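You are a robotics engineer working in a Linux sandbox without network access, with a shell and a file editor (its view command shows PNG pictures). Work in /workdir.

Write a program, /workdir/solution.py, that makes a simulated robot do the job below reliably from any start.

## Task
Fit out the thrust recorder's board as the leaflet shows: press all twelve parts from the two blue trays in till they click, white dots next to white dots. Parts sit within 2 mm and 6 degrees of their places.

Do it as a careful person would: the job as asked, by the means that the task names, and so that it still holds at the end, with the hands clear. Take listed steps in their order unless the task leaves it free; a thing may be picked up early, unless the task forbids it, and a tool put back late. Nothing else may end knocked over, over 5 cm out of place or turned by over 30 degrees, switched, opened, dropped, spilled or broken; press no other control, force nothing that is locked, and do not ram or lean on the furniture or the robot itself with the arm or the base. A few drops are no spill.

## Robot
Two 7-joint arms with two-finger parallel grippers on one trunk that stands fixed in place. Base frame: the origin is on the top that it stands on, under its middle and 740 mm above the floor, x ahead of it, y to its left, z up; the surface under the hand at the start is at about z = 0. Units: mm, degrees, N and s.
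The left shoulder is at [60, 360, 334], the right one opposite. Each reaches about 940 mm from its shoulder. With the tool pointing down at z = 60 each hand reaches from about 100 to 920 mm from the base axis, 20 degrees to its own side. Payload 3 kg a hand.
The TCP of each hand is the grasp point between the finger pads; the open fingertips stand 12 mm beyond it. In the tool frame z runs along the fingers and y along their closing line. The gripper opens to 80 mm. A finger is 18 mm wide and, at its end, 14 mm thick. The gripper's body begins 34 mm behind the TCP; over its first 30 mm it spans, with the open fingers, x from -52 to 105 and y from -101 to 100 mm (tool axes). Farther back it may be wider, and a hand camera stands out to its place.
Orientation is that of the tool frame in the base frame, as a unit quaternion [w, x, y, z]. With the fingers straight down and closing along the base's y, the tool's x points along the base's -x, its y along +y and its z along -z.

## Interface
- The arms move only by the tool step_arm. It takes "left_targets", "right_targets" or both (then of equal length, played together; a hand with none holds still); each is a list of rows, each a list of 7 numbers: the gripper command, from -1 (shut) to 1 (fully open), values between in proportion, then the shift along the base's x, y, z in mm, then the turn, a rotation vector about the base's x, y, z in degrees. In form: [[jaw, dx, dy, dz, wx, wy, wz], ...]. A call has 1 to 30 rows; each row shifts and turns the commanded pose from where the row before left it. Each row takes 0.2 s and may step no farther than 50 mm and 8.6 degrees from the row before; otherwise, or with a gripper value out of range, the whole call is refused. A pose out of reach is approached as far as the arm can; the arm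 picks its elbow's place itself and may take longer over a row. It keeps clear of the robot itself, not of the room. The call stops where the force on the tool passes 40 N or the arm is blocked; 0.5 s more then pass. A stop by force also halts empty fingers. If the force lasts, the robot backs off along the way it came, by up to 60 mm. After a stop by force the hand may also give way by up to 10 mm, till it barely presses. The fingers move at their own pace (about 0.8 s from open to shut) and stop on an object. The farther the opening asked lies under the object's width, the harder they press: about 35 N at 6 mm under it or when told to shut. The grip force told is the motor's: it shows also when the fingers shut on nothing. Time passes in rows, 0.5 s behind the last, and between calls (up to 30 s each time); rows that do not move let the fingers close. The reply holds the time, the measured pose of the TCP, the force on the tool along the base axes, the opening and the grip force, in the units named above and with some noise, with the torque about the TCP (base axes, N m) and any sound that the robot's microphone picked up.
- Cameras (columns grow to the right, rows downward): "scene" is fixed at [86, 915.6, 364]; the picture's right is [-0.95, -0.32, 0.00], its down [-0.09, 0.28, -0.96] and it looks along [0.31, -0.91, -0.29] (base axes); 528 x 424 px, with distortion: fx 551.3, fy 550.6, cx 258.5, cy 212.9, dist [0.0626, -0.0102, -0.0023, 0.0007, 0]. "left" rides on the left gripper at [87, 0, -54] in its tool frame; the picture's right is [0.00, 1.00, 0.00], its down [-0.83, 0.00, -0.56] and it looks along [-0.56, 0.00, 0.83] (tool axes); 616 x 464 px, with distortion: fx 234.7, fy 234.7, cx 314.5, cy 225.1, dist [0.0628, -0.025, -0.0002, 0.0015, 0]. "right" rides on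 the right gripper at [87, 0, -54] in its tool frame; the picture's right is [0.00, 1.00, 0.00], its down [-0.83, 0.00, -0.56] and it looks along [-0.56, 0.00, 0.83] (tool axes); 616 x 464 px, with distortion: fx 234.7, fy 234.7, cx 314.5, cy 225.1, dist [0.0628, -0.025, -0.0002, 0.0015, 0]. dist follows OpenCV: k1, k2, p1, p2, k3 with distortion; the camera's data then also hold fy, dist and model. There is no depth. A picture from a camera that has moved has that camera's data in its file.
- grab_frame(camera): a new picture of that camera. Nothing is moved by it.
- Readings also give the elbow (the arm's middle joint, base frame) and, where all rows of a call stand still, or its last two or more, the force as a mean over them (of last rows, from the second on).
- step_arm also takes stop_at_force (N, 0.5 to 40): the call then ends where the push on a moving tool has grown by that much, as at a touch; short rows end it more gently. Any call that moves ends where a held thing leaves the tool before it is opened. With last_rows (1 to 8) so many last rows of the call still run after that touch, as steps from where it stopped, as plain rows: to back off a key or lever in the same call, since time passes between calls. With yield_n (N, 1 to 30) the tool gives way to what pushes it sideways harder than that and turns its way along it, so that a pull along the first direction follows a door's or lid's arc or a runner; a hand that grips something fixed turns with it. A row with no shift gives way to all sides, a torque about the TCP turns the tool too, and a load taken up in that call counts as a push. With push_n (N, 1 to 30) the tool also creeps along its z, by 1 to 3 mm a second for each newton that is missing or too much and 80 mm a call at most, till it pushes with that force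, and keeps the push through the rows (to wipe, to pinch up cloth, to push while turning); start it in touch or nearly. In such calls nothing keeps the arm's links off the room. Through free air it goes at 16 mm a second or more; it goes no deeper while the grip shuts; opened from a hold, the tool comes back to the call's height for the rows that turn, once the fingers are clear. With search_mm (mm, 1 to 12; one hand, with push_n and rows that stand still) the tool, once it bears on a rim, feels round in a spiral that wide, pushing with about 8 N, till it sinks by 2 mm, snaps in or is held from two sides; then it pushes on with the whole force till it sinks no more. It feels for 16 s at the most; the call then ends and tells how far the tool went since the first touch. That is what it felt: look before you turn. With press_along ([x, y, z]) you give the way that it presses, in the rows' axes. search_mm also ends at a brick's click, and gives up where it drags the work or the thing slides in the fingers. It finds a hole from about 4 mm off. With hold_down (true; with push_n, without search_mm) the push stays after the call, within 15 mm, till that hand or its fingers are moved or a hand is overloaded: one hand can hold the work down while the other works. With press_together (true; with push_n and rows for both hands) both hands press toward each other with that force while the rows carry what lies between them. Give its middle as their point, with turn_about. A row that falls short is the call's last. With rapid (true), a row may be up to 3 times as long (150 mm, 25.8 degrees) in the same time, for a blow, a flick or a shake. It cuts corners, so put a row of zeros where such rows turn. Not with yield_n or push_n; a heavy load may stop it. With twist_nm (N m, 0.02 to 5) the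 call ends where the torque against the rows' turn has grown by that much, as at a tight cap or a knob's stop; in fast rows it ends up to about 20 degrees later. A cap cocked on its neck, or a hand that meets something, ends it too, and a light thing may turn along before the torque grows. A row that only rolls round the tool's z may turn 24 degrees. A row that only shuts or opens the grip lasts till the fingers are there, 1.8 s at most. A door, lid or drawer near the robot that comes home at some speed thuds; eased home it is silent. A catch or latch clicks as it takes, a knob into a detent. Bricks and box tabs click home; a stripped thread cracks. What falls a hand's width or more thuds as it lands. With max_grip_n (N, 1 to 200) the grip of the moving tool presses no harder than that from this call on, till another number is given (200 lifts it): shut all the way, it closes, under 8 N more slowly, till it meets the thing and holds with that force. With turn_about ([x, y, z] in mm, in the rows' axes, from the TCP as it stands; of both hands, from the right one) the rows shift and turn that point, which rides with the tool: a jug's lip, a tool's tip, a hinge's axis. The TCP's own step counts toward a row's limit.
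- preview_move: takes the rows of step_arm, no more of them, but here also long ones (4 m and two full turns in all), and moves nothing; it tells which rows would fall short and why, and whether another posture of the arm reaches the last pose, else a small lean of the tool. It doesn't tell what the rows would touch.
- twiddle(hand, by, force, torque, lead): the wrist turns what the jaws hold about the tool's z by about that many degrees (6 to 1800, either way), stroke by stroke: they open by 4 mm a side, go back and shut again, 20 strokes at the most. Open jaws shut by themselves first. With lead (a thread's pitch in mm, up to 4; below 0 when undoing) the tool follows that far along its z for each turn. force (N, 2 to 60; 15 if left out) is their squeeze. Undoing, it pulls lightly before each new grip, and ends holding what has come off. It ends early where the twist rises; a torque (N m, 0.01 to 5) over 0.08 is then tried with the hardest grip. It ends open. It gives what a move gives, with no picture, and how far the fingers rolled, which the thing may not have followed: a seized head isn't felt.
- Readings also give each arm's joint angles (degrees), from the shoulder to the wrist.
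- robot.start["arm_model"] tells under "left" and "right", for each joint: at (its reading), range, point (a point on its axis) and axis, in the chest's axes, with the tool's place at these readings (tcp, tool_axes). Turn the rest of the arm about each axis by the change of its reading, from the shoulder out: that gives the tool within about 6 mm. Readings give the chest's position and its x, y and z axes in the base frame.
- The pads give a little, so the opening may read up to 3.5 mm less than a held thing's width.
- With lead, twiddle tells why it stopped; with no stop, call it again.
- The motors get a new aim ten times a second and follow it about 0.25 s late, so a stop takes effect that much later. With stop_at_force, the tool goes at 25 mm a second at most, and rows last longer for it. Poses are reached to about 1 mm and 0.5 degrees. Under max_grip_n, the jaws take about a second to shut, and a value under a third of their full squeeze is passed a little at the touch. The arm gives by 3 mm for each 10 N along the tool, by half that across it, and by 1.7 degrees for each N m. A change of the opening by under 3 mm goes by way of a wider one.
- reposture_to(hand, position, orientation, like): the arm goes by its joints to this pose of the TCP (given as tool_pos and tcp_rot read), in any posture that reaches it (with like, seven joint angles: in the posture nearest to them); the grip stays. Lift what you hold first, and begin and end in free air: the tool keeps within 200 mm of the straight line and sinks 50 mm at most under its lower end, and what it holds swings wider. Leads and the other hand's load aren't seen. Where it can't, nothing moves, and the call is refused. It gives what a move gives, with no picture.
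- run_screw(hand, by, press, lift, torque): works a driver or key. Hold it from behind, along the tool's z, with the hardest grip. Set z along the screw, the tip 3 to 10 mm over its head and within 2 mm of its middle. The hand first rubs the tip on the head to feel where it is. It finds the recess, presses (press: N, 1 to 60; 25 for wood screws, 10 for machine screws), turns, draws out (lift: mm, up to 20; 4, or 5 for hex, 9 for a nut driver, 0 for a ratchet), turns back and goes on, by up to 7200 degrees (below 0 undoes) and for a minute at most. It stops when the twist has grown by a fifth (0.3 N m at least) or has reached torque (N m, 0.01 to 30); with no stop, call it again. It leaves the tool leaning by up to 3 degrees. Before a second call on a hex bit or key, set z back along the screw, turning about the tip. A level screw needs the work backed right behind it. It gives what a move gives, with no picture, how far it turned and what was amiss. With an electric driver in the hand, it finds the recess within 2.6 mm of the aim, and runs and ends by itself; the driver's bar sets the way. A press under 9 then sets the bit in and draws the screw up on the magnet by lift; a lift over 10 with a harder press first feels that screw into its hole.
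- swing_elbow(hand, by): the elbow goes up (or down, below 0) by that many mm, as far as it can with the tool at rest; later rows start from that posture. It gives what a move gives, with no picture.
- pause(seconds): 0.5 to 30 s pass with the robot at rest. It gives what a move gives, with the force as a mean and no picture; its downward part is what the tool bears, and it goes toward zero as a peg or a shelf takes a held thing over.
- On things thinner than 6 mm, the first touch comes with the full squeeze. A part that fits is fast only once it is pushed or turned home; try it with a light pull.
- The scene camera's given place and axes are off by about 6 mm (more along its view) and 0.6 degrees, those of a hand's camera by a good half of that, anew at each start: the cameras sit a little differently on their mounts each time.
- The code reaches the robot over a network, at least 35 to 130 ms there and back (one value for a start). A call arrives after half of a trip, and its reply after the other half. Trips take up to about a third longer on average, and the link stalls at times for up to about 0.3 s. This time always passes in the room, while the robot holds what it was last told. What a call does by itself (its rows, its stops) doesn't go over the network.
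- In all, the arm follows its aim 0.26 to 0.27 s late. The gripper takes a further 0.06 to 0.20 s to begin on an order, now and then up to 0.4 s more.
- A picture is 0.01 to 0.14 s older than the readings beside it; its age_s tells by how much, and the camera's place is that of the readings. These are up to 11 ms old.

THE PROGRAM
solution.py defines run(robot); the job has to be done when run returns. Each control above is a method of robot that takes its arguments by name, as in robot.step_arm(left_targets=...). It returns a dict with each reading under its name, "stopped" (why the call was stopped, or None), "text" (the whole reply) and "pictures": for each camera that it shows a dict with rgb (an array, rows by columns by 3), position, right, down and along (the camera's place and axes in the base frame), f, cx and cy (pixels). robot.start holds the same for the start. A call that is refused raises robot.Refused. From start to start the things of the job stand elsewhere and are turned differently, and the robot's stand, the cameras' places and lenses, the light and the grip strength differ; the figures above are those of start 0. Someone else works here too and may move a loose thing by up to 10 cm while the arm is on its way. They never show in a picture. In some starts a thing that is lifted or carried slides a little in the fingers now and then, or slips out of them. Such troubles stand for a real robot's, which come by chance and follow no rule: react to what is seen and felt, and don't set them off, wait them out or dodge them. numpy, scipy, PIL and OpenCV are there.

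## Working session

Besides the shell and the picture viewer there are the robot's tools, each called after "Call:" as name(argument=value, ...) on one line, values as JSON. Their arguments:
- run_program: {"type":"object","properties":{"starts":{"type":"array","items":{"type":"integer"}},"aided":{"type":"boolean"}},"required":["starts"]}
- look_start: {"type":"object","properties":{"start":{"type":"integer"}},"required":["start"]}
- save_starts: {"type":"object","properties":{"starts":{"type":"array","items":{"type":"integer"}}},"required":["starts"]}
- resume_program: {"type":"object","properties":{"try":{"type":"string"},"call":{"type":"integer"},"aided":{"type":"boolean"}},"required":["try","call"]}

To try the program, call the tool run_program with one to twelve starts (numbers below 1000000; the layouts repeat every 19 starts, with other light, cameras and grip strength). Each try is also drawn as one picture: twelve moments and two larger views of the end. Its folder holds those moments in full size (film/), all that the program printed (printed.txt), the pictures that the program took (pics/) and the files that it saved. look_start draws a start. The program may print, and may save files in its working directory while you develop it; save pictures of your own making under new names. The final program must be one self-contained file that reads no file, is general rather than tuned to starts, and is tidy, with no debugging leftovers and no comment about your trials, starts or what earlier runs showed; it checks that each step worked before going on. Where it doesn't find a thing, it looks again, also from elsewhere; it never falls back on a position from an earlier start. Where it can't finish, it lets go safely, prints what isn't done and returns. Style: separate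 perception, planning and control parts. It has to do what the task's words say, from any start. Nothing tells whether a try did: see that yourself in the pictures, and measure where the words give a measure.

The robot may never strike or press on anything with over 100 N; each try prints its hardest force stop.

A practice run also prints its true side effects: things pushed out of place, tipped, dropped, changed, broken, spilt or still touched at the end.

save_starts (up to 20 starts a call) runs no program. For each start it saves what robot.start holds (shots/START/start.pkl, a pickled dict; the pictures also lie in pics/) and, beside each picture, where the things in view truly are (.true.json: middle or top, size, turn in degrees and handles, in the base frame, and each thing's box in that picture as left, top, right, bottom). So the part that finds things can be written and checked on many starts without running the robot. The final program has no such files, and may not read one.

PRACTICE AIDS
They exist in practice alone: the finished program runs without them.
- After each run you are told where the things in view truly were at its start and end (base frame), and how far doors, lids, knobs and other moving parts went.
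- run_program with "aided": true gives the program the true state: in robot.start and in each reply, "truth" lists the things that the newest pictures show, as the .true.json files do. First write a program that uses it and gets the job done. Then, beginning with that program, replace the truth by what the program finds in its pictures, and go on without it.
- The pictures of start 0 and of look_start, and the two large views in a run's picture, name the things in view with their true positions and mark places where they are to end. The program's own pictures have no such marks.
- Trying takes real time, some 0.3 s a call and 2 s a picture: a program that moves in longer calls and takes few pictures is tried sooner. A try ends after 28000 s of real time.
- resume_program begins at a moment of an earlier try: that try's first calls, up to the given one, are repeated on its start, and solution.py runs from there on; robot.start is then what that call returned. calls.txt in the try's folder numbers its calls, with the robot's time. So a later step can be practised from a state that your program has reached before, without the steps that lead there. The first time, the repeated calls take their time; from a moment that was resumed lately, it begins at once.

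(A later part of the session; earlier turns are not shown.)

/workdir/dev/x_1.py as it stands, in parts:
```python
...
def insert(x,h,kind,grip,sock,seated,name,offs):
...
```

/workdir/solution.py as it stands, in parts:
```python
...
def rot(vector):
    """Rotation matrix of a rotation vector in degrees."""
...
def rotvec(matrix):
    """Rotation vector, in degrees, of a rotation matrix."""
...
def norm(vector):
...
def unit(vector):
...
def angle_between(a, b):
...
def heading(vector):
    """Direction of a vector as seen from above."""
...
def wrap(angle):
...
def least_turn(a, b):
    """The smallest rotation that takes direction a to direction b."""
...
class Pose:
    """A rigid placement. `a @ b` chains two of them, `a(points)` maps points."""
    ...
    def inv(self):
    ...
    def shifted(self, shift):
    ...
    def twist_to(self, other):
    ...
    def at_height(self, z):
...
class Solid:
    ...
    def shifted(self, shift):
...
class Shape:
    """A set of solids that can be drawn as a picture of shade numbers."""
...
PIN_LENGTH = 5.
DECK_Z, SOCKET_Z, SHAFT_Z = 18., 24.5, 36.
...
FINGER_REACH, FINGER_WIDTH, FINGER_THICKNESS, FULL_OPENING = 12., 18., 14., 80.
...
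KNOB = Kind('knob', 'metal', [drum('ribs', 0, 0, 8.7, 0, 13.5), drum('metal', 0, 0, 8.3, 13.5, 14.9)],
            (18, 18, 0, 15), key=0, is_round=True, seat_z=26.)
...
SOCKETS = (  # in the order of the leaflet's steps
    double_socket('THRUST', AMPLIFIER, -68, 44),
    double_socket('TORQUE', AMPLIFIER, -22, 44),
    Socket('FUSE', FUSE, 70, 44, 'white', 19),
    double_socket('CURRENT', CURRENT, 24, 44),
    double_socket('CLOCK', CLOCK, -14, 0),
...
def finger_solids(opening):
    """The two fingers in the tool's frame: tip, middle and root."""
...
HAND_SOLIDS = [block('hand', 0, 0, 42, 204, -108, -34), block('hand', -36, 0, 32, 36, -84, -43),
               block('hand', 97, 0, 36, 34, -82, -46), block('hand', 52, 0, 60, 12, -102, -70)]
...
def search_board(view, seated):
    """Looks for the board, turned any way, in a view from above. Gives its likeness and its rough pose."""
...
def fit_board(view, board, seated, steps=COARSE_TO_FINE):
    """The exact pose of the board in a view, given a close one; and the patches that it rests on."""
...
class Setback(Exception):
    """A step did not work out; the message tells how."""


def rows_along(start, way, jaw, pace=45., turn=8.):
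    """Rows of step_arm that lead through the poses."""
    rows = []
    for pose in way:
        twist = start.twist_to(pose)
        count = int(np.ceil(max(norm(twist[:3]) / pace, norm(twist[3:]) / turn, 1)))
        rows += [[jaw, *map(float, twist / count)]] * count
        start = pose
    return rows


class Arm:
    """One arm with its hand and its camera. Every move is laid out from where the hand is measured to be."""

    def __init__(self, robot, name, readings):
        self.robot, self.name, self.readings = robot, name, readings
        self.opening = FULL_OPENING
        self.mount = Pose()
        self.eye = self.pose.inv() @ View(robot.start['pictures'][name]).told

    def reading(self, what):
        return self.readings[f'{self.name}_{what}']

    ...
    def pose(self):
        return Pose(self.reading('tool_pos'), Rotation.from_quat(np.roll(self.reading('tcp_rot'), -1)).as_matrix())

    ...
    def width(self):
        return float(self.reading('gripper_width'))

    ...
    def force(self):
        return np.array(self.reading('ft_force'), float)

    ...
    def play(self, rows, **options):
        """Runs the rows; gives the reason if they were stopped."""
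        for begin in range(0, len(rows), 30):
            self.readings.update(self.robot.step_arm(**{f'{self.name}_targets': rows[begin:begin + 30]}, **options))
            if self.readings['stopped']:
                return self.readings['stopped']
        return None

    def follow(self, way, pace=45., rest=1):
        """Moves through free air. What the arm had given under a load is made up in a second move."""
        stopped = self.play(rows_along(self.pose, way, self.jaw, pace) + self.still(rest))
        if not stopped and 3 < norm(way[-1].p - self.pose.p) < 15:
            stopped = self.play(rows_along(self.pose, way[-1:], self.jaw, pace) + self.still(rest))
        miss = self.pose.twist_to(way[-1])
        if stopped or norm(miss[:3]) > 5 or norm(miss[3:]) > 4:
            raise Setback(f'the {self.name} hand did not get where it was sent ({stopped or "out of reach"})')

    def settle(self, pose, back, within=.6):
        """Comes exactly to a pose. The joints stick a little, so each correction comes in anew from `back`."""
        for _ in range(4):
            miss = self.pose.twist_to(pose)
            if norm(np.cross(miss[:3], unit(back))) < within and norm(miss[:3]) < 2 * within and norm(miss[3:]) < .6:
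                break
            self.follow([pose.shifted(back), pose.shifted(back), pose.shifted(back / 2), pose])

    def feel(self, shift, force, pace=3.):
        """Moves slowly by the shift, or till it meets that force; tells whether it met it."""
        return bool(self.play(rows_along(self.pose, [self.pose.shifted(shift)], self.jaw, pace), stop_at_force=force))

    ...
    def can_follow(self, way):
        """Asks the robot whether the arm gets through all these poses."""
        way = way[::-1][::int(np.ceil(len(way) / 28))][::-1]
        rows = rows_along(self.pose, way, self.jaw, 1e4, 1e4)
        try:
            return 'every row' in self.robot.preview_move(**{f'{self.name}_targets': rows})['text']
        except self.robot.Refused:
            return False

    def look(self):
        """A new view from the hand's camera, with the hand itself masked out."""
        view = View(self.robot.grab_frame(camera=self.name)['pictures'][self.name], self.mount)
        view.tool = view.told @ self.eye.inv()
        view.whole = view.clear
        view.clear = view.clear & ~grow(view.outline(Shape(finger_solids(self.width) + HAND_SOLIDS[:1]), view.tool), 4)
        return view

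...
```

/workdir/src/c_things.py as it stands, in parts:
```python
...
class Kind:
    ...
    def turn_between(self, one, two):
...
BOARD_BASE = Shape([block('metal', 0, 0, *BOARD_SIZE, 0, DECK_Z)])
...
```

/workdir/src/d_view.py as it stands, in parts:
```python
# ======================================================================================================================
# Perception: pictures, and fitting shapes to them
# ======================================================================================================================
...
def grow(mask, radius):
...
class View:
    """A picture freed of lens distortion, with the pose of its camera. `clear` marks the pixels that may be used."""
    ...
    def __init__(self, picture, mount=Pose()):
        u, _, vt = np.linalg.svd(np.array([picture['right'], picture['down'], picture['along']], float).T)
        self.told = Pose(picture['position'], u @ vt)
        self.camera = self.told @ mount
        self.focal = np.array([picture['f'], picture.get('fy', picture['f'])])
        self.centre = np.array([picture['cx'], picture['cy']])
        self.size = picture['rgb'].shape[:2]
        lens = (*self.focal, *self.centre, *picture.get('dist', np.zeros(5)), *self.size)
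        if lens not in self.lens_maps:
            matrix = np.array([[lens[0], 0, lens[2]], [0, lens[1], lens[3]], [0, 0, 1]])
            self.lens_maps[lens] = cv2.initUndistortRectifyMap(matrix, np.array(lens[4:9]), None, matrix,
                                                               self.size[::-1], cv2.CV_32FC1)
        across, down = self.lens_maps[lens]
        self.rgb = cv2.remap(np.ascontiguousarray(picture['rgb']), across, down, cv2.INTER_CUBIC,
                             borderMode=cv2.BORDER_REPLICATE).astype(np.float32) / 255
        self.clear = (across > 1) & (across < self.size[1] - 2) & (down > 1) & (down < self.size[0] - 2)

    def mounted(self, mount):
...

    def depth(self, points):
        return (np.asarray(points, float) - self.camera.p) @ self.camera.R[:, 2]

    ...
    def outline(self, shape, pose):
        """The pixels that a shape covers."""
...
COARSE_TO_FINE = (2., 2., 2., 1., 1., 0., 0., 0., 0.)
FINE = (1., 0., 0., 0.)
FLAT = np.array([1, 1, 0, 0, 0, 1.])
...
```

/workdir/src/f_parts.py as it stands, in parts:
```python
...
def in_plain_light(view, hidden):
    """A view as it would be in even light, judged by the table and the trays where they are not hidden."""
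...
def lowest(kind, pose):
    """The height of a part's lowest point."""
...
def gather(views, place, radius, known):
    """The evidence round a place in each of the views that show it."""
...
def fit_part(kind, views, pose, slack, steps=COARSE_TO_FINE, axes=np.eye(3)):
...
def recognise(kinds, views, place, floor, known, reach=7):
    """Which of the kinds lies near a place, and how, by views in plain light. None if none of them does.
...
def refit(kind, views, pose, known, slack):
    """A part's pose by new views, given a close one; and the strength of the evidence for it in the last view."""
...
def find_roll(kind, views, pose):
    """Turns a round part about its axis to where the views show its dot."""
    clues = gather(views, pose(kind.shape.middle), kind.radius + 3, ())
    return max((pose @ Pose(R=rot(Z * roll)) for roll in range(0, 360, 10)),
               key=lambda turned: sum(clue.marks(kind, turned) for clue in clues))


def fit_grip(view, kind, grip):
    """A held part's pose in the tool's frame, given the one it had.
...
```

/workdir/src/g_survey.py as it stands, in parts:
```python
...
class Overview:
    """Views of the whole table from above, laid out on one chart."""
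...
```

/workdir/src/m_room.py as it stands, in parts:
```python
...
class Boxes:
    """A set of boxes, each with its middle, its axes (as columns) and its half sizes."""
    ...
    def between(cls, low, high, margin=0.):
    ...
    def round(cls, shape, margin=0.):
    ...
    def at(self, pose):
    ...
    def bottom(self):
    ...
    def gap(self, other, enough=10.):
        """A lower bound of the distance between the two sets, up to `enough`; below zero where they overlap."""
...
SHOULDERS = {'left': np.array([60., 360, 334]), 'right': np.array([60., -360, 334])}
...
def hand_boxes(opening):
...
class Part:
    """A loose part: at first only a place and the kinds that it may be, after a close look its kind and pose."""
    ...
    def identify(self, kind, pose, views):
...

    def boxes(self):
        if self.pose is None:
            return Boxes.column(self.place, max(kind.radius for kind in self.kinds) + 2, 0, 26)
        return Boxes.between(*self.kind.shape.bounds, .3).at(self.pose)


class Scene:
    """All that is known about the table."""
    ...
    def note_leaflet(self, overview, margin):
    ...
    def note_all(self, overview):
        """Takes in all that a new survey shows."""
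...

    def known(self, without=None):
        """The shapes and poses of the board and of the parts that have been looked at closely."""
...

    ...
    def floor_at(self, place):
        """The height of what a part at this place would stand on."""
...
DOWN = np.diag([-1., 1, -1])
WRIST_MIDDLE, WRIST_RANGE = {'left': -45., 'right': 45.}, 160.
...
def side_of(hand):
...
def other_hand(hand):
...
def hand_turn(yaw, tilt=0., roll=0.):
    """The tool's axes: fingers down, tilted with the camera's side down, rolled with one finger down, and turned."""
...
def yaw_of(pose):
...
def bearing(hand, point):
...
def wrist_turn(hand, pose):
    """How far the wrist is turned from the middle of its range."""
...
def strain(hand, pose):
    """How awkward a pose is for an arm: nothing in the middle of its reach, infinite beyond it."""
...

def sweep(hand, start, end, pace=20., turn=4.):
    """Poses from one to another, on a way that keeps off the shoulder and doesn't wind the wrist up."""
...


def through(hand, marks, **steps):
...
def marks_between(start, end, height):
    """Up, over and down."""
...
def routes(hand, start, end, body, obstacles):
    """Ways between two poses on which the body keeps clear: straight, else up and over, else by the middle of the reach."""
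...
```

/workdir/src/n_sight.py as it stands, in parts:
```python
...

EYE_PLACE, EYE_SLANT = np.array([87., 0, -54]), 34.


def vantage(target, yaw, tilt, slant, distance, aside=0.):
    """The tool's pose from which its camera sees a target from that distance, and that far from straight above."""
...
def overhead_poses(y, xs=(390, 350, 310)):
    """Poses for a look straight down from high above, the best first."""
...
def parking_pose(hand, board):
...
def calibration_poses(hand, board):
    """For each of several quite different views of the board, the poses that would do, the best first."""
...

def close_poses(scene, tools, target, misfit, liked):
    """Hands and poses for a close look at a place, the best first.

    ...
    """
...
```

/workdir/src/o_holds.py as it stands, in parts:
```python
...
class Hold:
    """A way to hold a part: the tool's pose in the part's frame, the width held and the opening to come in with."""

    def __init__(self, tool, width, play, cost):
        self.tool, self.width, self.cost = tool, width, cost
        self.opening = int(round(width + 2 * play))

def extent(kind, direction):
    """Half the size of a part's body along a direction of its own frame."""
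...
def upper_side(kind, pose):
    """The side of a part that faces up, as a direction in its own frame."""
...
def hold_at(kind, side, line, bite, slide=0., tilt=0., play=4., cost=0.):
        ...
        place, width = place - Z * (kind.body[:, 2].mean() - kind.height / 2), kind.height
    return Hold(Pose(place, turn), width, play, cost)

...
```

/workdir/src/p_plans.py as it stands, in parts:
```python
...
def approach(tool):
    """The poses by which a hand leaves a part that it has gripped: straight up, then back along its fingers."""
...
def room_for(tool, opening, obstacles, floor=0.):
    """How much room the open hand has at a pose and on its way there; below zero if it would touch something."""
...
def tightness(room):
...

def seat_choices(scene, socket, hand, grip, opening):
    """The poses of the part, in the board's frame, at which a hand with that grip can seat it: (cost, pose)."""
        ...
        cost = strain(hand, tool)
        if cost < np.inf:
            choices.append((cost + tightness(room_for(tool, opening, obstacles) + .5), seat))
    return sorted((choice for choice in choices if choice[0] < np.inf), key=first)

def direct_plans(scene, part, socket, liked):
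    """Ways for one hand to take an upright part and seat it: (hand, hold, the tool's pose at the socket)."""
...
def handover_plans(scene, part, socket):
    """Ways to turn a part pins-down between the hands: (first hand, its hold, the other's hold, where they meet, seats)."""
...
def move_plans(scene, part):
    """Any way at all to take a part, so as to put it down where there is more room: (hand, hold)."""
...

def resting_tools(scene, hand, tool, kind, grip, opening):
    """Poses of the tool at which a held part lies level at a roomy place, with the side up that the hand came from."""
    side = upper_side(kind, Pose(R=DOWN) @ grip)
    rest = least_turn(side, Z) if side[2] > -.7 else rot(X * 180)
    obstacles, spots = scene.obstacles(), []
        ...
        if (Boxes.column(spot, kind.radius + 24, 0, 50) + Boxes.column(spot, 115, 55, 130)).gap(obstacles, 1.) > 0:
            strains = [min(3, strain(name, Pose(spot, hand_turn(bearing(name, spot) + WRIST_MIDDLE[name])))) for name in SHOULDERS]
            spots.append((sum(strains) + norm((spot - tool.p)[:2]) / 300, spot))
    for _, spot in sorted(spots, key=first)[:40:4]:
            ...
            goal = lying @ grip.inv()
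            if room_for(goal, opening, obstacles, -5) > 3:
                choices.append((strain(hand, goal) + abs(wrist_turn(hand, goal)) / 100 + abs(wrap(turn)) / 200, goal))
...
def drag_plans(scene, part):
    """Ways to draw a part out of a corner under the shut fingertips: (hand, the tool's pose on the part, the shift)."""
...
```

```bash
cd /workdir; cat > src/r_arm.py <<'E'


# ======================================================================================================================
# Control: one arm
# ======================================================================================================================

class Setback(Exception):
    """A step did not work out; the message tells how."""


class Load:
    """A part in a hand: the hold that was taken, the part's pose in the tool's frame and the width that the jaws read."""

    def __init__(self, kind, hold, grip, width):
        self.kind, self.hold, self.grip, self.width = kind, hold, grip, width


def rows_along(start, way, jaw, pace=45., turn=8.):
    """Rows of step_arm that lead through the poses."""
    rows = []
    for pose in way:
        twist = start.twist_to(pose)
        count = int(np.ceil(max(norm(twist[:3]) / pace, norm(twist[3:]) / turn, 1)))
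        rows += [[jaw, *map(float, twist / count)]] * count
        start = pose
    return rows


class Arm:
    """One arm with its hand and its camera. Every move is laid out from where the hand is measured to be."""

    EMPTY_WIDTH = 1.5

    def __init__(self, robot, name, readings):
        self.robot, self.name, self.readings = robot, name, readings
        self.opening, self.load = FULL_OPENING, None
        self.mount, self.table_z = Pose(), 0.
        self.eye = self.pose.inv() @ View(robot.start['pictures'][name]).told

    def reading(self, what):
        return self.readings[f'{self.name}_{what}']

    @property
    def pose(self):
        return Pose(self.reading('tool_pos'), Rotation.from_quat(np.roll(self.reading('tcp_rot'), -1)).as_matrix())

    @property
    def width(self):
        return float(self.reading('gripper_width'))

    @property
    def force(self):
        return np.array(self.reading('ft_force'), float)

    @property
    def jaw(self):
        return float(np.clip(2 * self.opening / FULL_OPENING - 1, -1, 1))

    @property
    def body(self):
        """The boxes of the hand and of what it holds, in the tool's frame."""
        boxes = hand_boxes(round(self.width))
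        return boxes + Boxes.between(*self.load.kind.shape.bounds).at(self.load.grip) if self.load else boxes

    def hears_click(self):
        return any(line.startswith('heard') and ('snap' in line or 'click' in line)
                   for line in self.readings['text'].splitlines())

    def still(self, count):
        return [[self.jaw, 0, 0, 0, 0, 0, 0]] * count

    def play(self, rows, **options):
        """Runs the rows; gives the reason if they were stopped."""
        for begin in range(0, len(rows), 30):
            self.readings.update(self.robot.step_arm(**{f'{self.name}_targets': rows[begin:begin + 30]}, **options))
            self.check_load()
            if self.readings['stopped']:
                return self.readings['stopped']
        return None

    def check_load(self):
        load = self.load
        if load and self.width < self.EMPTY_WIDTH:
            self.load = None
            raise Setback(f'the {load.kind.name} slipped out of the {self.name} hand')
        if load and abs(self.width - load.width) > 3:
            load.width = self.width
            raise Setback(f'the {load.kind.name} has turned in the {self.name} hand')

    def step(self, shift, rest=2):
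        """Shifts the aim of the hand, whether or not the hand can follow it."""
        return self.play([[self.jaw, *map(float, shift), 0, 0, 0]] + self.still(rest))

    def follow(self, way, pace=45., rest=1):
        """Moves through free air. What the arm had given under a load is made up in a second move."""
        stopped = self.play(rows_along(self.pose, way, self.jaw, pace) + self.still(rest))
        if not stopped and 3 < norm(way[-1].p - self.pose.p) < 15:
            stopped = self.play(rows_along(self.pose, way[-1:], self.jaw, pace) + self.still(rest))
        miss = self.pose.twist_to(way[-1])
        if stopped or norm(miss[:3]) > 5 or norm(miss[3:]) > 4:
            raise Setback(f'the {self.name} hand did not get where it was sent ({stopped or "out of reach"})')

    def settle(self, pose, back, within=.5):
        """Comes exactly to a pose. The joints stick a little, so each correction comes in anew from `back`."""
        self.follow([pose.shifted(back), pose], 15.)
        for _ in range(4):
            miss = self.pose.twist_to(pose)
            if norm(np.cross(miss[:3], unit(back))) < within and norm(miss[:3]) < 1.2 and norm(miss[3:]) < .6:
                break
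            self.follow([pose.shifted(back), pose.shifted(back), pose.shifted(back / 2), pose])

    def feel(self, shift, force):
        """Moves slowly by the shift, or till it meets that force; tells whether it met it."""
        return bool(self.play(rows_along(self.pose, [self.pose.shifted(shift)], self.jaw, 3.), stop_at_force=force))

    def ease_in(self, pose, direction, distance, force):
        """Lines up short of a pose and feels its way there along a direction. Gives how far short it was stopped."""
        self.settle(pose.shifted(-distance * direction), -5 * direction)
        for _ in range(2):
            left = (pose.p - self.pose.p) @ direction
            if left > .5 and self.feel(left * direction, force):
                self.step(-.4 * direction)
                break
        return (pose.p - self.pose.p) @ direction

    def set_opening(self, opening):
        if opening != self.opening:
            self.opening = opening
            self.play(self.still(2))

    def grip(self, kind, pose, hold):
        """Shuts the fingers on a part. They centre it and square it up, but leave it where it is along their pads."""
        self.set_opening(0)
        self.play(self.still(2))
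        if not max(hold.width - 3.5, self.EMPTY_WIDTH) < self.width < hold.width + 1.5:
            self.set_opening(max(hold.opening, self.width + 4))
            raise Setback(f'the {self.name} hand did not get a proper hold of the {kind.name}')
        grip = hold.tool.inv()
        off = (self.pose.inv() @ pose).p - grip.p
        self.load = Load(kind, hold, grip.shifted(off * [1, 0, 1]), self.width)

    def release(self, wider=0):
        hold, self.load = self.load.hold, None
        self.set_opening(max(hold.opening, self.width + 4) + wider)

    def leave(self):
        self.follow(approach(self.pose), 14., 2)

    def press(self, goal, entry, step, limit):
        """Pushes the held part down in small steps till it clicks or resists; tells whether it is fast then.

        `goal` is the tool's pose with the part home, `entry` how far above that the part meets its socket.
        """
        self.settle(goal.shifted((entry + 2.5) * Z), 4 * Z, .35)
        aim, clicked = self.pose.p[2], False
        while not clicked and aim > goal.p[2] - 12:
            stopped = self.step(-step * Z)
            aim, clicked = aim - step, self.hears_click()
            is_outside = self.pose.p[2] - goal.p[2] > entry - .4
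            if stopped or self.force[2] > (min(limit, 10) if is_outside else limit):
                break
        if clicked and self.load.kind is not KNOB:
            self.step(-step * Z)
            aim -= step
        height = self.pose.p[2] - goal.p[2]
        self.step(.8 * max(self.pose.p[2] - aim, 0) * Z)
        return clicked or (height < 1.5 and self.feel(4 * Z, 5))

    def can_follow(self, way):
        """Asks the robot whether the arm gets through all these poses."""
        way = way[::-1][::int(np.ceil(len(way) / 30))][::-1]
        rows = rows_along(self.pose, way, self.jaw, 1e4, 1e4)
        try:
            return 'every row' in self.robot.preview_move(**{f'{self.name}_targets': rows})['text']
        except self.robot.Refused:
            return False

    def reaches(self, poses):
        """Asks whether the arm gets to these poses one after the other, rising between them."""
        marks = [self.pose]
        for pose in poses:
            marks += marks_between(marks[-1], pose, 160)[1:]
        return self.can_follow(through(self.name, marks, pace=400., turn=60.))

    def look(self):
        """A new view from the hand's camera, with the hand itself masked out."""
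        view = View(self.robot.grab_frame(camera=self.name)['pictures'][self.name], self.mount)
        view.hand, view.tool, view.whole = self.name, view.told @ self.eye.inv(), view.clear
        return view.without(Shape(finger_solids(self.width) + HAND_SOLIDS[:1]), view.tool)


# ======================================================================================================================
# Control: two arms in one room
# ======================================================================================================================

class Hands:
    """Moves the hands about the scene. While one works, the other waits high up at its side."""

    def __init__(self, robot, scene):
        readings = dict(robot.start)
        self.arms = {hand: Arm(robot, hand, readings) for hand in SHOULDERS}
        self.scene, self.active = scene, 'left'

    def try_travel(self, arm, goal, room=0.):
        """Takes a hand to a pose that leaves it so much room, if there is a way; tells whether it did."""
        other = self.arms[other_hand(arm.name)]
        obstacles = self.scene.obstacles() + other.body.at(other.pose)
        if arm.body.at(goal).gap(obstacles) > room:
            for way in routes(arm.name, arm.pose, goal, arm.body, obstacles):
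                if arm.can_follow(way):
                    arm.follow(way, 30. if arm.load else 45., 2)
                    return True
        return False

    def travel(self, arm, goal):
        if not self.try_travel(arm, goal):
            raise Setback(f'there is no way for the {arm.name} hand to {goal.p.round()}')

    def park(self, arm):
        goal = parking_pose(arm.name, self.scene.board)
        if norm(goal.p - arm.pose.p) > 40 and not self.try_travel(arm, goal):
            self.unwind(arm, goal)

    def unwind(self, arm, goal):
        """Brings an arm whose joints are in the way back to the posture that it started in."""
        arm.follow([arm.pose.at_height(max(arm.pose.p[2], 330))])
        arm.readings.update(arm.robot.reposture_to(
            hand=arm.name, position=goal.p.tolist(), orientation=np.roll(Rotation.from_matrix(goal.R).as_quat(), 1).tolist(),
            like=list(arm.robot.start[f'{arm.name}_joint angles'])))

    def park_both(self):
        for arm in sorted(self.arms.values(), key=lambda arm: side_of(arm.name) * arm.pose.p[1]):
            self.park(arm)

    def rise(self):
        """Takes both hands straight up from where they start, and aside."""
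        for arm in self.arms.values():
            arm.follow([arm.pose.at_height(max(arm.pose.p[2], 400))])
        self.park_both()

    def engage(self, hand):
        """Makes room for a hand; gives its arm."""
        self.park(self.arms[other_hand(hand)])
        self.active = hand
        if self.scene.board:
            self.scene.board = self.scene.board.at_height(self.arms[hand].table_z)
        return self.arms[hand]
E
cat > src/s_scout.py <<'E'


# ======================================================================================================================
# Control: looking about
# ======================================================================================================================

class Scout:
    """Takes the cameras to where they are needed and keeps the scene up to date."""

    SURE_LIKENESS, LEAST_LIKENESS, LEAST_STRENGTH = .36, .28, 1.2

    def __init__(self, hands, scene):
        self.hands, self.scene = hands, scene

    def view_from(self, hand, poses):
        """A view from the first of the poses that the hand can get to, in a list; an empty one if it gets to none."""
        arm = self.hands.engage(hand)
        return [arm.look()] if any(self.hands.try_travel(arm, pose, 4.) for pose in poses) else []

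    def views_from_above(self, ys):
        return [view for y in ys for view in self.view_from('left' if y > 0 else 'right', overhead_poses(y))]

    def plain(self, view):
        return in_plain_light(view, view.outline(BOARD_BASE, self.scene.board))

    def look_at(self, place, misfit, hands):
        """A close view of a place, from the direction with the least misfit that one of the hands can manage."""
        tools = {hand: self.hands.arms[hand].pose for hand in hands}
        liked = min(hands, key=lambda hand: easiest_strain(hand, place) + .5 * (hand != self.hands.active))
        for hand, pose in itertools.islice(close_poses(self.scene, tools, place, misfit, liked), 16):
            for view in self.view_from(hand, [pose]):
                return self.plain(view)
        raise Setback(f'no camera gets a close look at {place.round()}')

    def spot_board(self, views):
        """Searches views from above for the board; tells whether one shows it clearly."""
        likeness, board = max((search_board(view, self.scene.seated) for view in views), key=first, default=(0, None))
        if likeness > self.LEAST_LIKENESS:
            self.scene.board = board
        return likeness > self.SURE_LIKENESS

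    def get_bearings(self):
        """Finds the board and the leaflet, and by the board each camera's true place on its hand."""
        views = []
        for ys in ((80, -80), (-200, 200), (0, 320)):
            views += self.views_from_above(ys)
            if self.spot_board(views):
                break
        if self.scene.board is None:
            raise Setback('the board is nowhere to be seen')
        self.scene.note_leaflet(Overview(views, self.scene.board), 15.)
        for hand in (self.hands.active, other_hand(self.hands.active)):
            self.calibrate(hand)

    def calibrate(self, hand):
        arm = self.hands.arms[hand]
        for _ in range(3):
            views = [view for poses in calibration_poses(hand, self.scene.board) for view in self.view_from(hand, poses)]
            if len(views) >= 3:
                mount, board, misfit = calibrate(views, self.scene.board)
                if misfit < 1.8:
                    arm.mount, arm.table_z, self.scene.board = mount, board.p[2], board
                    return
            self.spot_board(self.view_from(hand, overhead_poses(self.scene.board.p[1])))
        raise Setback(f'the views of the {hand} camera do not agree')

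    def survey(self):
        """Looks the whole table over."""
        middle, side = self.scene.board.p[1], side_of(self.hands.active)
        ys = [middle + side * offset for offset in (70, 240, 410, -70, -240, -410)]
        views = self.views_from_above(sorted(ys, key=lambda y: side * y <= 0))
        near = sorted(views, key=lambda view: abs(view.camera.p[1] - middle))[:2]
        if not (self.follow_board(near[0]) or self.spot_board(near)):
            self.spot_board(views)
        self.scene.note_all(Overview(views, self.scene.board))

    def follow_board(self, view, least=SURE_LIKENESS):
        """Refines the board's pose by a view; tells whether the view shows it about where it was."""
        likeness, board = track_board(view, self.scene.board, self.scene.seated)
        if likeness > least:
            table_z = self.hands.arms[view.hand].table_z
            self.scene.board = fit_board(view, board.at_height(table_z), self.scene.seated)[0]
        return likeness > least

    def find(self, kind):
        """A loose part of a kind, looked at closely. If none is where the survey had one, the table is surveyed anew."""
        for is_fresh in (False, True):
            if is_fresh:
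                self.survey()
            for part in sorted(self.scene.parts, key=lambda part: (part.pose is None, not part.is_likely)):
                if kind in part.kinds and part in self.scene.parts and not part.views:
                    self.examine(part)
                if part.views and part.kind is kind:
                    return part
        raise Setback(f'no {kind.name} is to be seen')

    def examine(self, part):
        """Finds what a part is and how it lies, and the same for its neighbours. If nothing is there, it is struck off."""
        scene = self.scene
        views = [self.look_at(part.place, lambda direction: angle_between(direction, Z), list(SHOULDERS))]
        finding = recognise(part.kinds, views, part.place, scene.floor_at(part.place), scene.known(part), 10)
        while finding and (len(views) < 2 or (len(views) < 3 and finding.margin < .03)):
            place = finding.pose(finding.kind.shape.middle)
            views.append(self.look_at(place, new_angle_on(finding, views), [views[0].hand]))
            finding = recognise(part.kinds, views, place, scene.floor_at(place), scene.known(part))
        if finding is None:
            scene.parts.remove(part)
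            return
        scene.note_part(part, finding, views)
        for other in list(scene.parts):
            if other.pose is None and other.is_likely and norm(other.place - part.place) < 70:
                finding = recognise(other.kinds, views, other.place, scene.floor_at(other.place), scene.known())
                if finding:
                    scene.note_part(other, finding, [])

    def confirm(self, part, arm):
        """Makes sure, from just above a part, that it is still there; and finds its pose as this arm has it."""
        views = [view for view in part.views if view.hand == arm.name] + [self.plain(arm.look())]
        pose, strength = refit(part.kind, views, part.pose, self.scene.known(part), [2, 2, .3, .1, .1, 2])
        if strength < self.LEAST_STRENGTH or norm(pose.p - part.pose.p) > 5:
            part.forget()
            raise Setback(f'the {part.kind.name} is no longer where it was')
        part.identify(part.kind, pose, views)

    def check_grip(self, arm):
        """Finds how the held part sits in the hand now. Gives the view, without the part."""
        view, load = arm.look(), arm.load
        load.grip = fit_grip(view.unmasked(), load.kind, load.grip)
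        return view.without(load.kind.shape, view.tool @ load.grip)

    def shows_seated(self, view, socket, pose):
        """Whether a view shows a socket's part at the pose of its seat."""
        found, strength = refit(socket.kind, [view], pose, self.scene.known(), [2, 2, .3, .1, .1, 3])
        return strength > self.LEAST_STRENGTH and norm(found.p - pose.p) < 2 and socket.kind.turn_between(found, pose) < 8

    def check_seated(self, arm, socket, seat):
        pose = self.scene.board @ seat
        if self.shows_seated(self.plain(arm.look()), socket, pose):
            return
        view = self.look_at(pose.p, lambda direction: angle_between(direction, Z), [arm.name])
        if not (self.follow_board(view, self.LEAST_LIKENESS) and self.shows_seated(view, socket, self.scene.board @ seat)):
            raise Setback(f'the {socket.kind.name} is not seen in its socket')
E
cat > src/t_job.py <<'E'


# ======================================================================================================================
# Control: the job
# ======================================================================================================================

class Fitter:
    """Fits the parts in the leaflet's order."""

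    ATTEMPTS = 9
    HOVER_Z = 46.
    AIM_OFFSETS = ((0, 0), (0, 0), (1.5, 0), (-1.5, 0), (0, 1.2), (0, -1.2), (3, 0), (-3, 0))

    def __init__(self, robot):
        self.robot, self.scene = robot, Scene()
        self.hands = Hands(robot, self.scene)
        self.scout = Scout(self.hands, self.scene)
        self.failed_tools = []

    def work(self):
        self.hands.rise()
        self.scout.get_bearings()
        self.scout.survey()
        for socket in SOCKETS:
            self.fit(socket)
        self.hands.park_both()

    def fit(self, socket):
        must_recover = False
        for _ in range(self.ATTEMPTS):
            try:
                if must_recover:
                    self.make_safe()
                    self.scout.survey()
                    must_recover = False
                self.advance(socket)
            except (Setback, self.robot.Refused) as setback:
                print(f'{socket.label}: {setback}')
                must_recover = True
            if socket in self.scene.seated:
                return
        raise Setback(f'giving up on {socket.label}')

    def advance(self, socket):
        """Seats a part, or else brings it a step nearer to that."""
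        part = self.scout.find(socket.kind)
        is_upright = upper_side(part.kind, part.pose)[2] > .7
        main = self.try_directly if is_upright else self.try_by_handover
        if not (main(part, socket) or self.try_moving(part) or self.try_dragging(part)):
            raise Setback(f'there is no way to take the {part.kind.name}')

    def is_untried(self, hand, tool):
        gaps = [tool.twist_to(other) for name, other in self.failed_tools if name == hand]
        return all(norm(gap[:3]) > 2.5 or norm(gap[3:]) > 10 for gap in gaps)

    def can_take(self, hand, tool, *later):
        return self.is_untried(hand, tool) and self.hands.engage(hand).reaches([tool, *later])

    def try_directly(self, part, socket):
        for hand, hold, end in direct_plans(self.scene, part, socket, self.hands.active):
            if self.can_take(hand, part.pose @ hold.tool, end):
                self.seat(self.pick(hand, part, hold), socket)
                return True
        return False

    def try_by_handover(self, part, socket):
        for hand, giver, taker, meeting, ends in handover_plans(self.scene, part, socket):
            other = self.hands.arms[other_hand(hand)]
            if self.can_take(hand, part.pose @ giver.tool, meeting @ giver.tool) and other.reaches([meeting @ taker.tool] + ends):
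                self.hand_over(self.pick(hand, part, giver), other, taker, meeting)
                if seat_choices(self.scene, socket, other.name, other.load.grip, taker.opening):
                    self.seat(other, socket)
                else:
                    self.put_down(other)
                return True
        return False

    def try_moving(self, part):
        for hand, hold in move_plans(self.scene, part):
            if self.can_take(hand, part.pose @ hold.tool):
                self.put_down(self.pick(hand, part, hold))
                return True
        return False

    def try_dragging(self, part):
        for hand, tool, shift in drag_plans(self.scene, part):
            if self.can_take(hand, tool):
                self.drag(hand, part, tool, shift)
                return True
        return False

    def come_down_on(self, hand, part, tool, opening, force):
        """Takes a hand to a pose given in a part's frame. Gives the arm and how far above that pose it was stopped."""
        arm = self.hands.engage(hand)
        arm.set_opening(opening)
        self.failed_tools.append((hand, part.pose @ tool))
        self.hands.travel(arm, approach(part.pose @ tool)[1])
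        self.scout.confirm(part, arm)
        return arm, arm.ease_in(part.pose @ tool, -Z, 12., force)

    def pick(self, hand, part, hold):
        arm, short = self.come_down_on(hand, part, hold.tool, hold.opening, 5.)
        if short > 2:
            raise Setback(f'the fingers met something above the {part.kind.name}')
        arm.grip(part.kind, part.pose, hold)
        self.scene.parts.remove(part)
        self.failed_tools.pop()
        arm.leave()
        return arm

    def drag(self, hand, part, tool, shift):
        arm, _ = self.come_down_on(hand, part, part.pose.inv() @ tool.shifted(-3 * Z), 0, 3.)
        arm.step(-2 * Z)
        before = arm.pose.p
        arm.feel(shift, 14.)
        part.forget(arm.pose.p - before)
        arm.leave()

    def hand_over(self, one, other, taker, meeting):
        """One hand holds its part up at the meeting pose, and the other takes it by the top."""
        self.hands.travel(one, meeting @ one.load.grip.inv())
        self.scout.check_grip(one)
        kind, pose = one.load.kind, one.pose @ one.load.grip
        other.set_opening(taker.opening + 2)
        views = []
        for stations in HANDOVER_STATIONS:
            if not any(self.hands.try_travel(other, pose @ taker.tool @ Pose(station), 3.) for station in stations):
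                raise Setback(f'the {other.name} hand cannot get at the {kind.name}')
            views.append(other.look().unmasked())
        pose, facing = fit_offered(kind, views[1:], pose)
        tool = pose @ taker.tool
        if other.ease_in(tool, tool.R[:, 2], 8., 3.) > 2.5:
            raise Setback(f'the {other.name} hand met something before the {kind.name}')
        other.grip(kind, pose, taker)
        other.load.grip = other.load.grip @ facing
        one.release(4)
        one.follow([one.pose @ Pose(-70 * Z)], 15.)
        other.play(other.still(1))
        self.hands.engage(other.name)

    def hover(self, arm, socket):
        """Brings the held part over its socket. Gives the seat, in the board's frame, that it is lined up with."""
        scene, load = self.scene, arm.load
        choices = seat_choices(scene, socket, arm.name, load.grip, load.hold.opening, arm.pose)
        for _, seat in choices[:6]:
            if self.hands.try_travel(arm, (scene.board @ seat).at_height(self.HOVER_Z) @ load.grip.inv()):
                return seat
        raise Setback(f'the {load.kind.name} cannot be brought to its socket as it is held')

    def line_up(self, arm, socket):
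        """Hovers till one view shows both the part and the board where they are taken to be. Gives the seat."""
        least = Scout.SURE_LIKENESS
        for _ in range(5):
            seat = self.hover(arm, socket)
            planned = self.scene.board @ seat @ arm.load.grip.inv()
            if not self.scout.follow_board(self.scout.check_grip(arm), least):
                self.scout.spot_board(self.scout.view_from(arm.name, overhead_poses(self.scene.board.p[1])))
                least = Scout.LEAST_LIKENESS
                continue
            change = planned.twist_to(self.scene.board @ seat @ arm.load.grip.inv())
            if norm(change[:3]) < 3 and norm(change[3:]) < 3:
                return seat
        raise Setback(f'the {socket.kind.name} could not be lined up with its socket')

    def seat(self, arm, socket):
        """Presses the held part home. If it stays on top, it is lined up anew and tried a little to one side."""
        entry, step, limit = ((SHAFT_Z - KNOB.seat_z, .8, 6.) if socket.kind is KNOB else (PIN_LENGTH, 1.2, 19.))
        for along, across in self.AIM_OFFSETS:
            seat = self.line_up(arm, socket)
            goal = self.scene.board @ seat @ arm.load.grip.inv()
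            if arm.press(goal.shifted(rot(Z * yaw_of(goal)) @ [along, across, 0]), entry, step, limit):
                arm.release()
                arm.leave()
                self.scout.check_seated(arm, socket, seat)
                self.scene.seated.append(socket)
                return
            arm.follow([arm.pose.at_height(goal.p[2] + self.HOVER_Z - socket.kind.seat_z)], 8.)
        raise Setback(f'the {socket.kind.name} does not go in')

    def put_down(self, arm):
        """Sets the held part down where there is room round it."""
        self.hands.engage(arm.name)
        load = arm.load
        for goal in resting_tools(self.scene, arm.name, arm.pose, load.kind, load.grip, load.hold):
            if arm.reaches([goal]) and self.hands.try_travel(arm, approach(goal)[1]):
                lying = goal @ load.grip
                self.scout.check_grip(arm)
                arm.follow(approach(lying @ load.grip.inv())[:1], 15.)
                arm.feel(-24 * Z, 3.)
                self.scene.parts.insert(0, Part((load.kind,), lying(load.kind.shape.middle)))
                arm.release(4)
                arm.leave()
                return
        raise Setback(f'there is no room to put the {load.kind.name} down')

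    def make_safe(self):
        """Draws the hands back from whatever they are at, puts down what they hold and parks them."""
        arms = sorted(self.hands.arms.values(), key=lambda arm: arm.load is not None)
        for arm, other in zip(arms, arms[::-1]):
            if arm.body.at(arm.pose).gap(other.body.at(other.pose), 40.) < 40:
                arm.follow([arm.pose @ Pose(-90 * Z)], 15.)
            elif arm.body.at(arm.pose).bottom() < self.HOVER_Z - 8:
                arm.leave()
        for arm in arms:
            if arm.load:
                self.put_down(arm)
        self.hands.park_both()

    def give_up(self):
        for _ in range(3):
            try:
                self.make_safe()
                return
            except (Setback, self.robot.Refused) as setback:
                print(f'while letting go: {setback}')


def run(robot):
    fitter = Fitter(robot)
    try:
        fitter.work()
    except (Setback, robot.Refused) as setback:
        print(setback)
        fitter.give_up()
    left = [socket.label for socket in SOCKETS if socket not in fitter.scene.seated]
    print(f'not done: {", ".join(left)}' if left else 'all twelve parts are in')
E
python3 - <<'E'
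import re
def sub(f,a,b,n=1):
    s=open(f).read(); assert a in s,(f,a); open(f,'w').write(s.replace(a,b) if n==0 else s.replace(a,b,n))
sub('src/d_view.py','''    def depth(self, points):''','''    def without(self, shape, pose):
        """The same view, with a shape masked out."""
        view = copy.copy(self)
        view.clear = self.clear & ~grow(self.outline(shape, pose), 4)
        return view

    def unmasked(self):
        view = copy.copy(self)
        view.clear = self.whole
        return view

    def depth(self, points):''')
sub('src/d_view.py','''        self.clear = (across > 1) & (across < self.size[1] - 2) & (down > 1) & (down < self.size[0] - 2)
''','''        self.clear = self.whole = (across > 1) & (across < self.size[1] - 2) & (down > 1) & (down < self.size[0] - 2)
''')
sub('src/r_arm.py',"view.hand, view.tool, view.whole = self.name, view.told @ self.eye.inv(), view.clear","view.hand, view.tool = self.name, view.told @ self.eye.inv()")
sub('src/f_parts.py','''    """Turns a round part about its axis to where the views show its dot."""
    clues = gather(views, pose(kind.shape.middle), kind.radius + 3, ())
    return max((pose @ Pose(R=rot(Z * roll)) for roll in range(0, 360, 10)),
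               key=lambda turned: sum(clue.marks(kind, turned) for clue in clues))
''','''    """The turn about its own axis that brings a part's dot to where the views show it."""
    clues = gather(views, pose(kind.shape.middle), kind.radius + 3, ())
    return max((Pose(R=rot(Z * roll)) for roll in range(0, kind.key, 10 if kind.is_round else 180)),
               key=lambda turn: sum(clue.marks(kind, pose @ turn) for clue in clues))


def fit_offered(kind, views, pose):
    """A part that the other hand holds out, seen from its top: its pose, and the turn that puts its dot right."""
    pose = fit_part(kind, views, pose, [3, 3, 3, 1.5, 1.5, 1.5], (3., 3.) + COARSE_TO_FINE + FINE)
    facing = find_roll(kind, views, pose)
    if kind.is_round:
        facing = pose.inv() @ fit_part(kind, views, pose @ facing, [.01, .01, .01, .01, .01, 10], FINE, pose.R)
    return pose, facing
''')
sub('src/m_room.py','''    def boxes(self):
        if self.pose is None:''','''    def forget(self, shift=0.):
        self.place, self.pose, self.views = self.place + shift * FLAT[:3], None, []

    def boxes(self):
        if self.pose is None:''')
sub('src/m_room.py','''    def known(self, without=None):''','''    def note_part(self, part, finding, views):
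        """Takes in a close look at a part. If it seems to lie about on the floor, it most likely does."""
        kind, pose = finding.kind, finding.pose
        height = lowest(kind, pose) - self.floor_at(pose(kind.shape.middle))
        part.identify(kind, pose.shifted(-.7 * height * Z * (height < 2.5)), views)
        self.parts = [other for other in self.parts
                      if other.pose or norm((other.place - part.place)[:2]) > .6 * kind.radius]

    def known(self, without=None):''')
sub('src/m_room.py','''def sweep(hand''','''def easiest_strain(hand, place):
    return min(3., strain(hand, Pose(place, hand_turn(bearing(hand, place) + WRIST_MIDDLE[hand]))))


def sweep(hand''')
sub('src/n_sight.py','''def close_poses(''','''def new_angle_on(finding, views):
    """A measure of misfit for the direction of one more look at a part: unlike the others, and showing its top."""
    place, top = finding.pose(finding.kind.shape.middle), finding.pose.R[:, 2]

    def misfit(direction):
        nearest = min(angle_between(direction, view.camera.p - place) for view in views)
        return 1.5 * max(0, 38 - nearest) + (abs(top[2]) < .7) * max(0, angle_between(direction, top) - 55)

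    return misfit


def close_poses(''')
sub('src/n_sight.py','''EYE_PLACE, EYE_SLANT = np.array([87., 0, -54]), 34.
''','''EYE_PLACE, EYE_SLANT = np.array([87., 0, -54]), 34.
HANDOVER_STATIONS = (  # where a hand stops on its way to a part that is held out to it, in its own axes; with choices
    ((0, 0, -110),), ((-45, 0, -70), (0, 0, -110)), ((0, 0, -22),))
''')
sub('src/o_holds.py','''    """A way to hold a part: the tool's pose in the part's frame, the width held and the opening to come in with."""

    def __init__(self, tool, width, play, cost):
        self.tool, self.width, self.cost = tool, width, cost''','''    """A way to hold a part from one side: the tool's pose in its frame, the width held and the opening to come with."""

    def __init__(self, side, tool, width, play, cost):
        self.side, self.tool, self.width, self.cost = side, tool, width, cost''')
sub('src/o_holds.py','return Hold(Pose(place, turn)','return Hold(side, Pose(place, turn)')
sub('src/p_plans.py','''def resting_tools(scene, hand, tool, kind, grip, opening):''','''def resting_tools(scene, hand, tool, kind, grip, hold):''')
sub('src/p_plans.py','''    side = upper_side(kind, Pose(R=DOWN) @ grip)
    rest = least_turn(side, Z) if side[2] > -.7 else rot(X * 180)''','''    rest = least_turn(hold.side, Z) if hold.side[2] > -.7 else rot(X * 180)''')
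sub('src/p_plans.py','''            strains = [min(3, strain(name, Pose(spot, hand_turn(bearing(name, spot) + WRIST_MIDDLE[name])))) for name in SHOULDERS]
            spots.append((sum(strains) + norm((spot - tool.p)[:2]) / 300, spot))''','''            spots.append((sum(easiest_strain(name, spot) for name in SHOULDERS) + norm((spot - tool.p)[:2]) / 300, spot))''')
sub('src/p_plans.py','room_for(goal, opening, obstacles, -5)','room_for(goal, hold.opening + 4, obstacles, -5)')
sub('src/p_plans.py','def seat_choices(scene, socket, hand, grip, opening):','def seat_choices(scene, socket, hand, grip, opening, coming_from=None):')
sub('src/p_plans.py','''        if cost < np.inf:
            choices.append((cost + tightness(room_for(tool, opening, obstacles) + .5), seat))''','''        if cost < np.inf:
            swing = abs(wrist_turn(hand, tool) - wrist_turn(hand, coming_from or tool))
            choices.append((cost + swing / 150 + tightness(room_for(tool, opening, obstacles) + .5), seat))''')
sub('src/o_holds.py','''def extent(kind''','''def extent(kind''')
E
cat > dev/z_log.py <<'E'


# ---- development only ----
import pickle, time, traceback, os, sys
np.set_printoptions(precision=2,suppress=True,linewidth=200)
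REPLAY=globals().get('REPLAY')
LOG=sys.stdout if REPLAY else open('log.txt','w')
class Spy:
    def __init__(s,robot):
        s.r=robot; s.start=robot.start; s.Refused=robot.Refused; s.n=0; s.truth=[]; s.rec=None if REPLAY else open('rec.pkl','wb'); s.t=0; s.note('start',{},robot.start)
    def note(s,name,k,r):
        if isinstance(r,dict):
            s.truth=r.get('truth') or s.truth; s.t=r.get('t',s.t)
            r={**r,'pictures':{c:{**p,'rgb':cv2.imencode('.png',p['rgb'])[1]} for c,p in r.get('pictures',{}).items() if name in('start','grab_frame')}} if s.rec else r
        if s.rec: pickle.dump((name,k,r),s.rec); s.rec.flush()
    def __getattr__(s,n):
        def f(**k):
            s.n+=1
            try: r=getattr(s.r,n)(**k)
            except s.Refused as e: s.note(n,k,str(e)); log('   REFUSED',n,str(e)[:150]); raise
            s.note(n,k,r)
            if n=='preview_move':
                if 'every row' not in r['text']: log('   pv',' '.join(r['text'].split())[:170])
            else:
                if r.get('stopped'): log('   stop',str(r['stopped'])[:110])
                for l in r['text'].split('\n'):
                    if l.startswith('heard'): log('  ',l)
            return r
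        return f
def log(*a): print('%4d'%SPY.n,*a,file=LOG,flush=True)
def P(p): return '%s y%.0f t%.0f'%(p.p.round(1),yaw_of(p),angle_between(-p.R[:,2],Z))
def truth_near(kind,pose):
    c=pose(kind.shape.middle); T=[t for t in SPY.truth if t['name'].split()[-1] in kind.name or t['name'].split()[1] in kind.name]
    T=[t for t in T if norm(c-t['centre'])<25]
    if not T: return ''
    t=min(T,key=lambda t:norm(c-t['centre'])); return 'TRUE d%s dyaw %.0f tilt %s'%((c-t['centre']).round(1),wrap(heading(pose.R[:,0])-t['yaw']),t['tilt'])
def after(owner,name,tell,before=None):
    old=owner[name] if isinstance(owner,dict) else getattr(owner,name)
    def new(*a,**k):
        t=time.process_time(); b=before(*a,**k) if before else None
        try: r=old(*a,**k)
        except Setback as e:
            if not hasattr(e,'told'): e.told=1; log('!!! SETBACK in',name,e)
            raise
        s=tell(r,b,*a,**k) if tell else None; t=time.process_time()-t
        if s: log(name,s,'(%.0fs)'%t if t>4 else '')
        return r
    if isinstance(owner,dict): owner[name]=new
    else: setattr(owner,name,new)
G=globals()
after(G,'search_board',lambda r,b,*a:'%.2f %s %.0f'%(r[0],r[1].p.round(),heading(r[1].R[:,0])))
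after(G,'calibrate',lambda r,b,v,*a:'%d views %s %s board %s %.1f misfit %.2f'%(len(v),r[0].p,rotvec(r[0].R),r[1].p,heading(r[1].R[:,0]),r[2]))
after(G,'recognise',lambda r,b,k,v,pl,*a:'%dv '%len(v)+('None %s %s'%(k[0].name,pl.round()) if r is None else '%s %s y%.0f up%s low%.1f s%.1f m%.2f %s'%(r.kind.name,r.pose(r.kind.shape.middle).round(1),heading(r.pose.R[:,0]),r.pose.R[2].round(1),lowest(r.kind,r.pose),r.strength,r.margin,truth_near(r.kind,r.pose))))
after(G,'refit',lambda r,b,k,v,p,*a:'%dv %s s%.1f %s'%(len(v),p.twist_to(r[0])[[0,1,2,5]].round(1),r[1],truth_near(k,r[0])))
after(G,'fit_grip',lambda r,b,v,k,g:'%s marks %s %s'%(g.twist_to(r).round(1),[round(sum(c.marks(k,v.tool@r@Pose(R=rot(Z*t))) for c in gather([v],(v.tool@r)(k.shape.middle),k.radius+3,()))) for t in(0,180)],truth_near(k,v.tool@r)))
after(G,'fit_offered',lambda r,b,k,v,p:'%s facing %.0f'%(p.twist_to(r[0]).round(1),heading(r[1].R[:,0])))
_tb=track_board
def track_board(*a):
    r=_tb(*a); G['LIKE']=r[0]; return r
after(Scout,'follow_board',lambda r,b,s,*a:'%s %.2f %s'%(r,LIKE,b.twist_to(s.scene.board)[[0,1,2,5]].round(1)),lambda s,*a:s.scene.board)
after(Scene,'note_all',lambda r,b,s,o:'leaflet %s trays %s\n      '%(s.leaflet.p.round(),[t.p[:2].round().tolist() for t in s.trays])+' '.join('%s%s%s'%(p.kind.name[:4],p.place[:2].round().astype(int).tolist(),'' if p.is_likely else '?') for p in s.parts))
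after(Fitter,'advance',None,lambda s,k:log('=====',k.label,'t=%.0f cpu=%.0f'%(SPY.t,time.process_time())))
after(Fitter,'pick',None,lambda s,h,p,o:log('pick',h,P(p.pose@o.tool),'in part',o.tool.p.round(1),'open',o.opening,'cost %.1f'%o.cost))
after(Fitter,'drag',None,lambda s,h,p,t,sh:log('drag',h,P(t),sh))
after(Fitter,'hand_over',None,lambda s,a,b,t,m:log('hand_over',m.p,P(m@t.tool)))
after(Fitter,'put_down',lambda r,b,s,a:str(s.scene.parts[0].place.round()))
after(Fitter,'make_safe',lambda *a:'done')
after(Hands,'unwind',lambda r,b,s,a,g:a.name)
after(Arm,'ease_in',lambda r,b,a,p,*x:'short %.1f off %s F %s'%(r,((a.pose.p-p.p)@p.R).round(1),a.force))
after(Arm,'grip',lambda r,b,a,k,p,h:'w %.1f/%.1f F %s'%(a.width,h.width,a.force))
STEPS=[]
after(Arm,'step',lambda r,b,a,*x:STEPS.append((a.pose.p,a.force)))
after(Arm,'press',lambda r,b,a,g,*x:'%s %s '%(r,P(g))+' '.join('%.1f/%.0f'%(p[2]-g.p[2],f[2]) for p,f in STEPS)+' side %s F %s'%(((STEPS[-2][0]-g.p)@g.R)[:2].round(1),(STEPS[-2][1]@g.R)[:2].round()),lambda *a:STEPS.clear())
for _n in('find','get_bearings','survey','confirm','check_seated'): after(Scout,_n,None)
for _n in('fit','seat'): after(Fitter,_n,None)
_run=run
def run(robot):
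    global SPY
    SPY=Spy(robot)
    try: _run(SPY)
    except Exception: log(traceback.format_exc()); raise
    log('END t=%.0f cpu=%.0f'%(SPY.t,time.process_time()))
E
cat > dev/replay.py <<'E'
"""replay(run, upto) re-runs the present code on a recorded try; gives the Fitter at that call."""
from lib import *
REPLAY=True
exec(compile(open('/workdir/dev/z_log.py').read(),'z_log','exec'))
class Done(BaseException): pass
def records(run):
    R=[]
    with open(run+'/rec.pkl','rb') as f:
        while True:
            try: R.append(pickle.load(f))
            except EOFError: return R
def unpack(r): return {**r,'pictures':{c:{**p,'rgb':cv2.imdecode(p['rgb'],1)} for c,p in r['pictures'].items()}}
def rundir(s): return s if '/' in str(s) else sorted(glob.glob(f'/workdir/runs/*_start{s}'))[-1]
class Fake:
    class Refused(Exception): pass
    def __init__(s,run,upto): s.R=records(rundir(run)); s.start=unpack(s.R[0][2]); s.i=0; s.upto=upto
    def __getattr__(s,n):
        def f(**k):
            s.i+=1
            if s.i>s.upto or s.i>=len(s.R): raise Done
            if s.R[s.i][0]!=n: print('DIVERGED at',s.i,n,s.R[s.i][0]); raise Done
            r=s.R[s.i][2]
            if isinstance(r,str): raise s.Refused(r)
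            return unpack(r)
        return f
def replay(run,upto=10**9,quiet=True):
    global SPY,LOG
    SPY=Spy(Fake(run,upto)); f=Fitter(SPY)
    if quiet: LOG=open(os.devnull,'w')
    try: f.work()
    except Done: pass
    LOG=sys.stdout
    return f
E
dev/mk.sh dev/z_log.py; python3 -m pyflakes solution.py 2>/dev/null | head
```

```text
2324 solution.py
```

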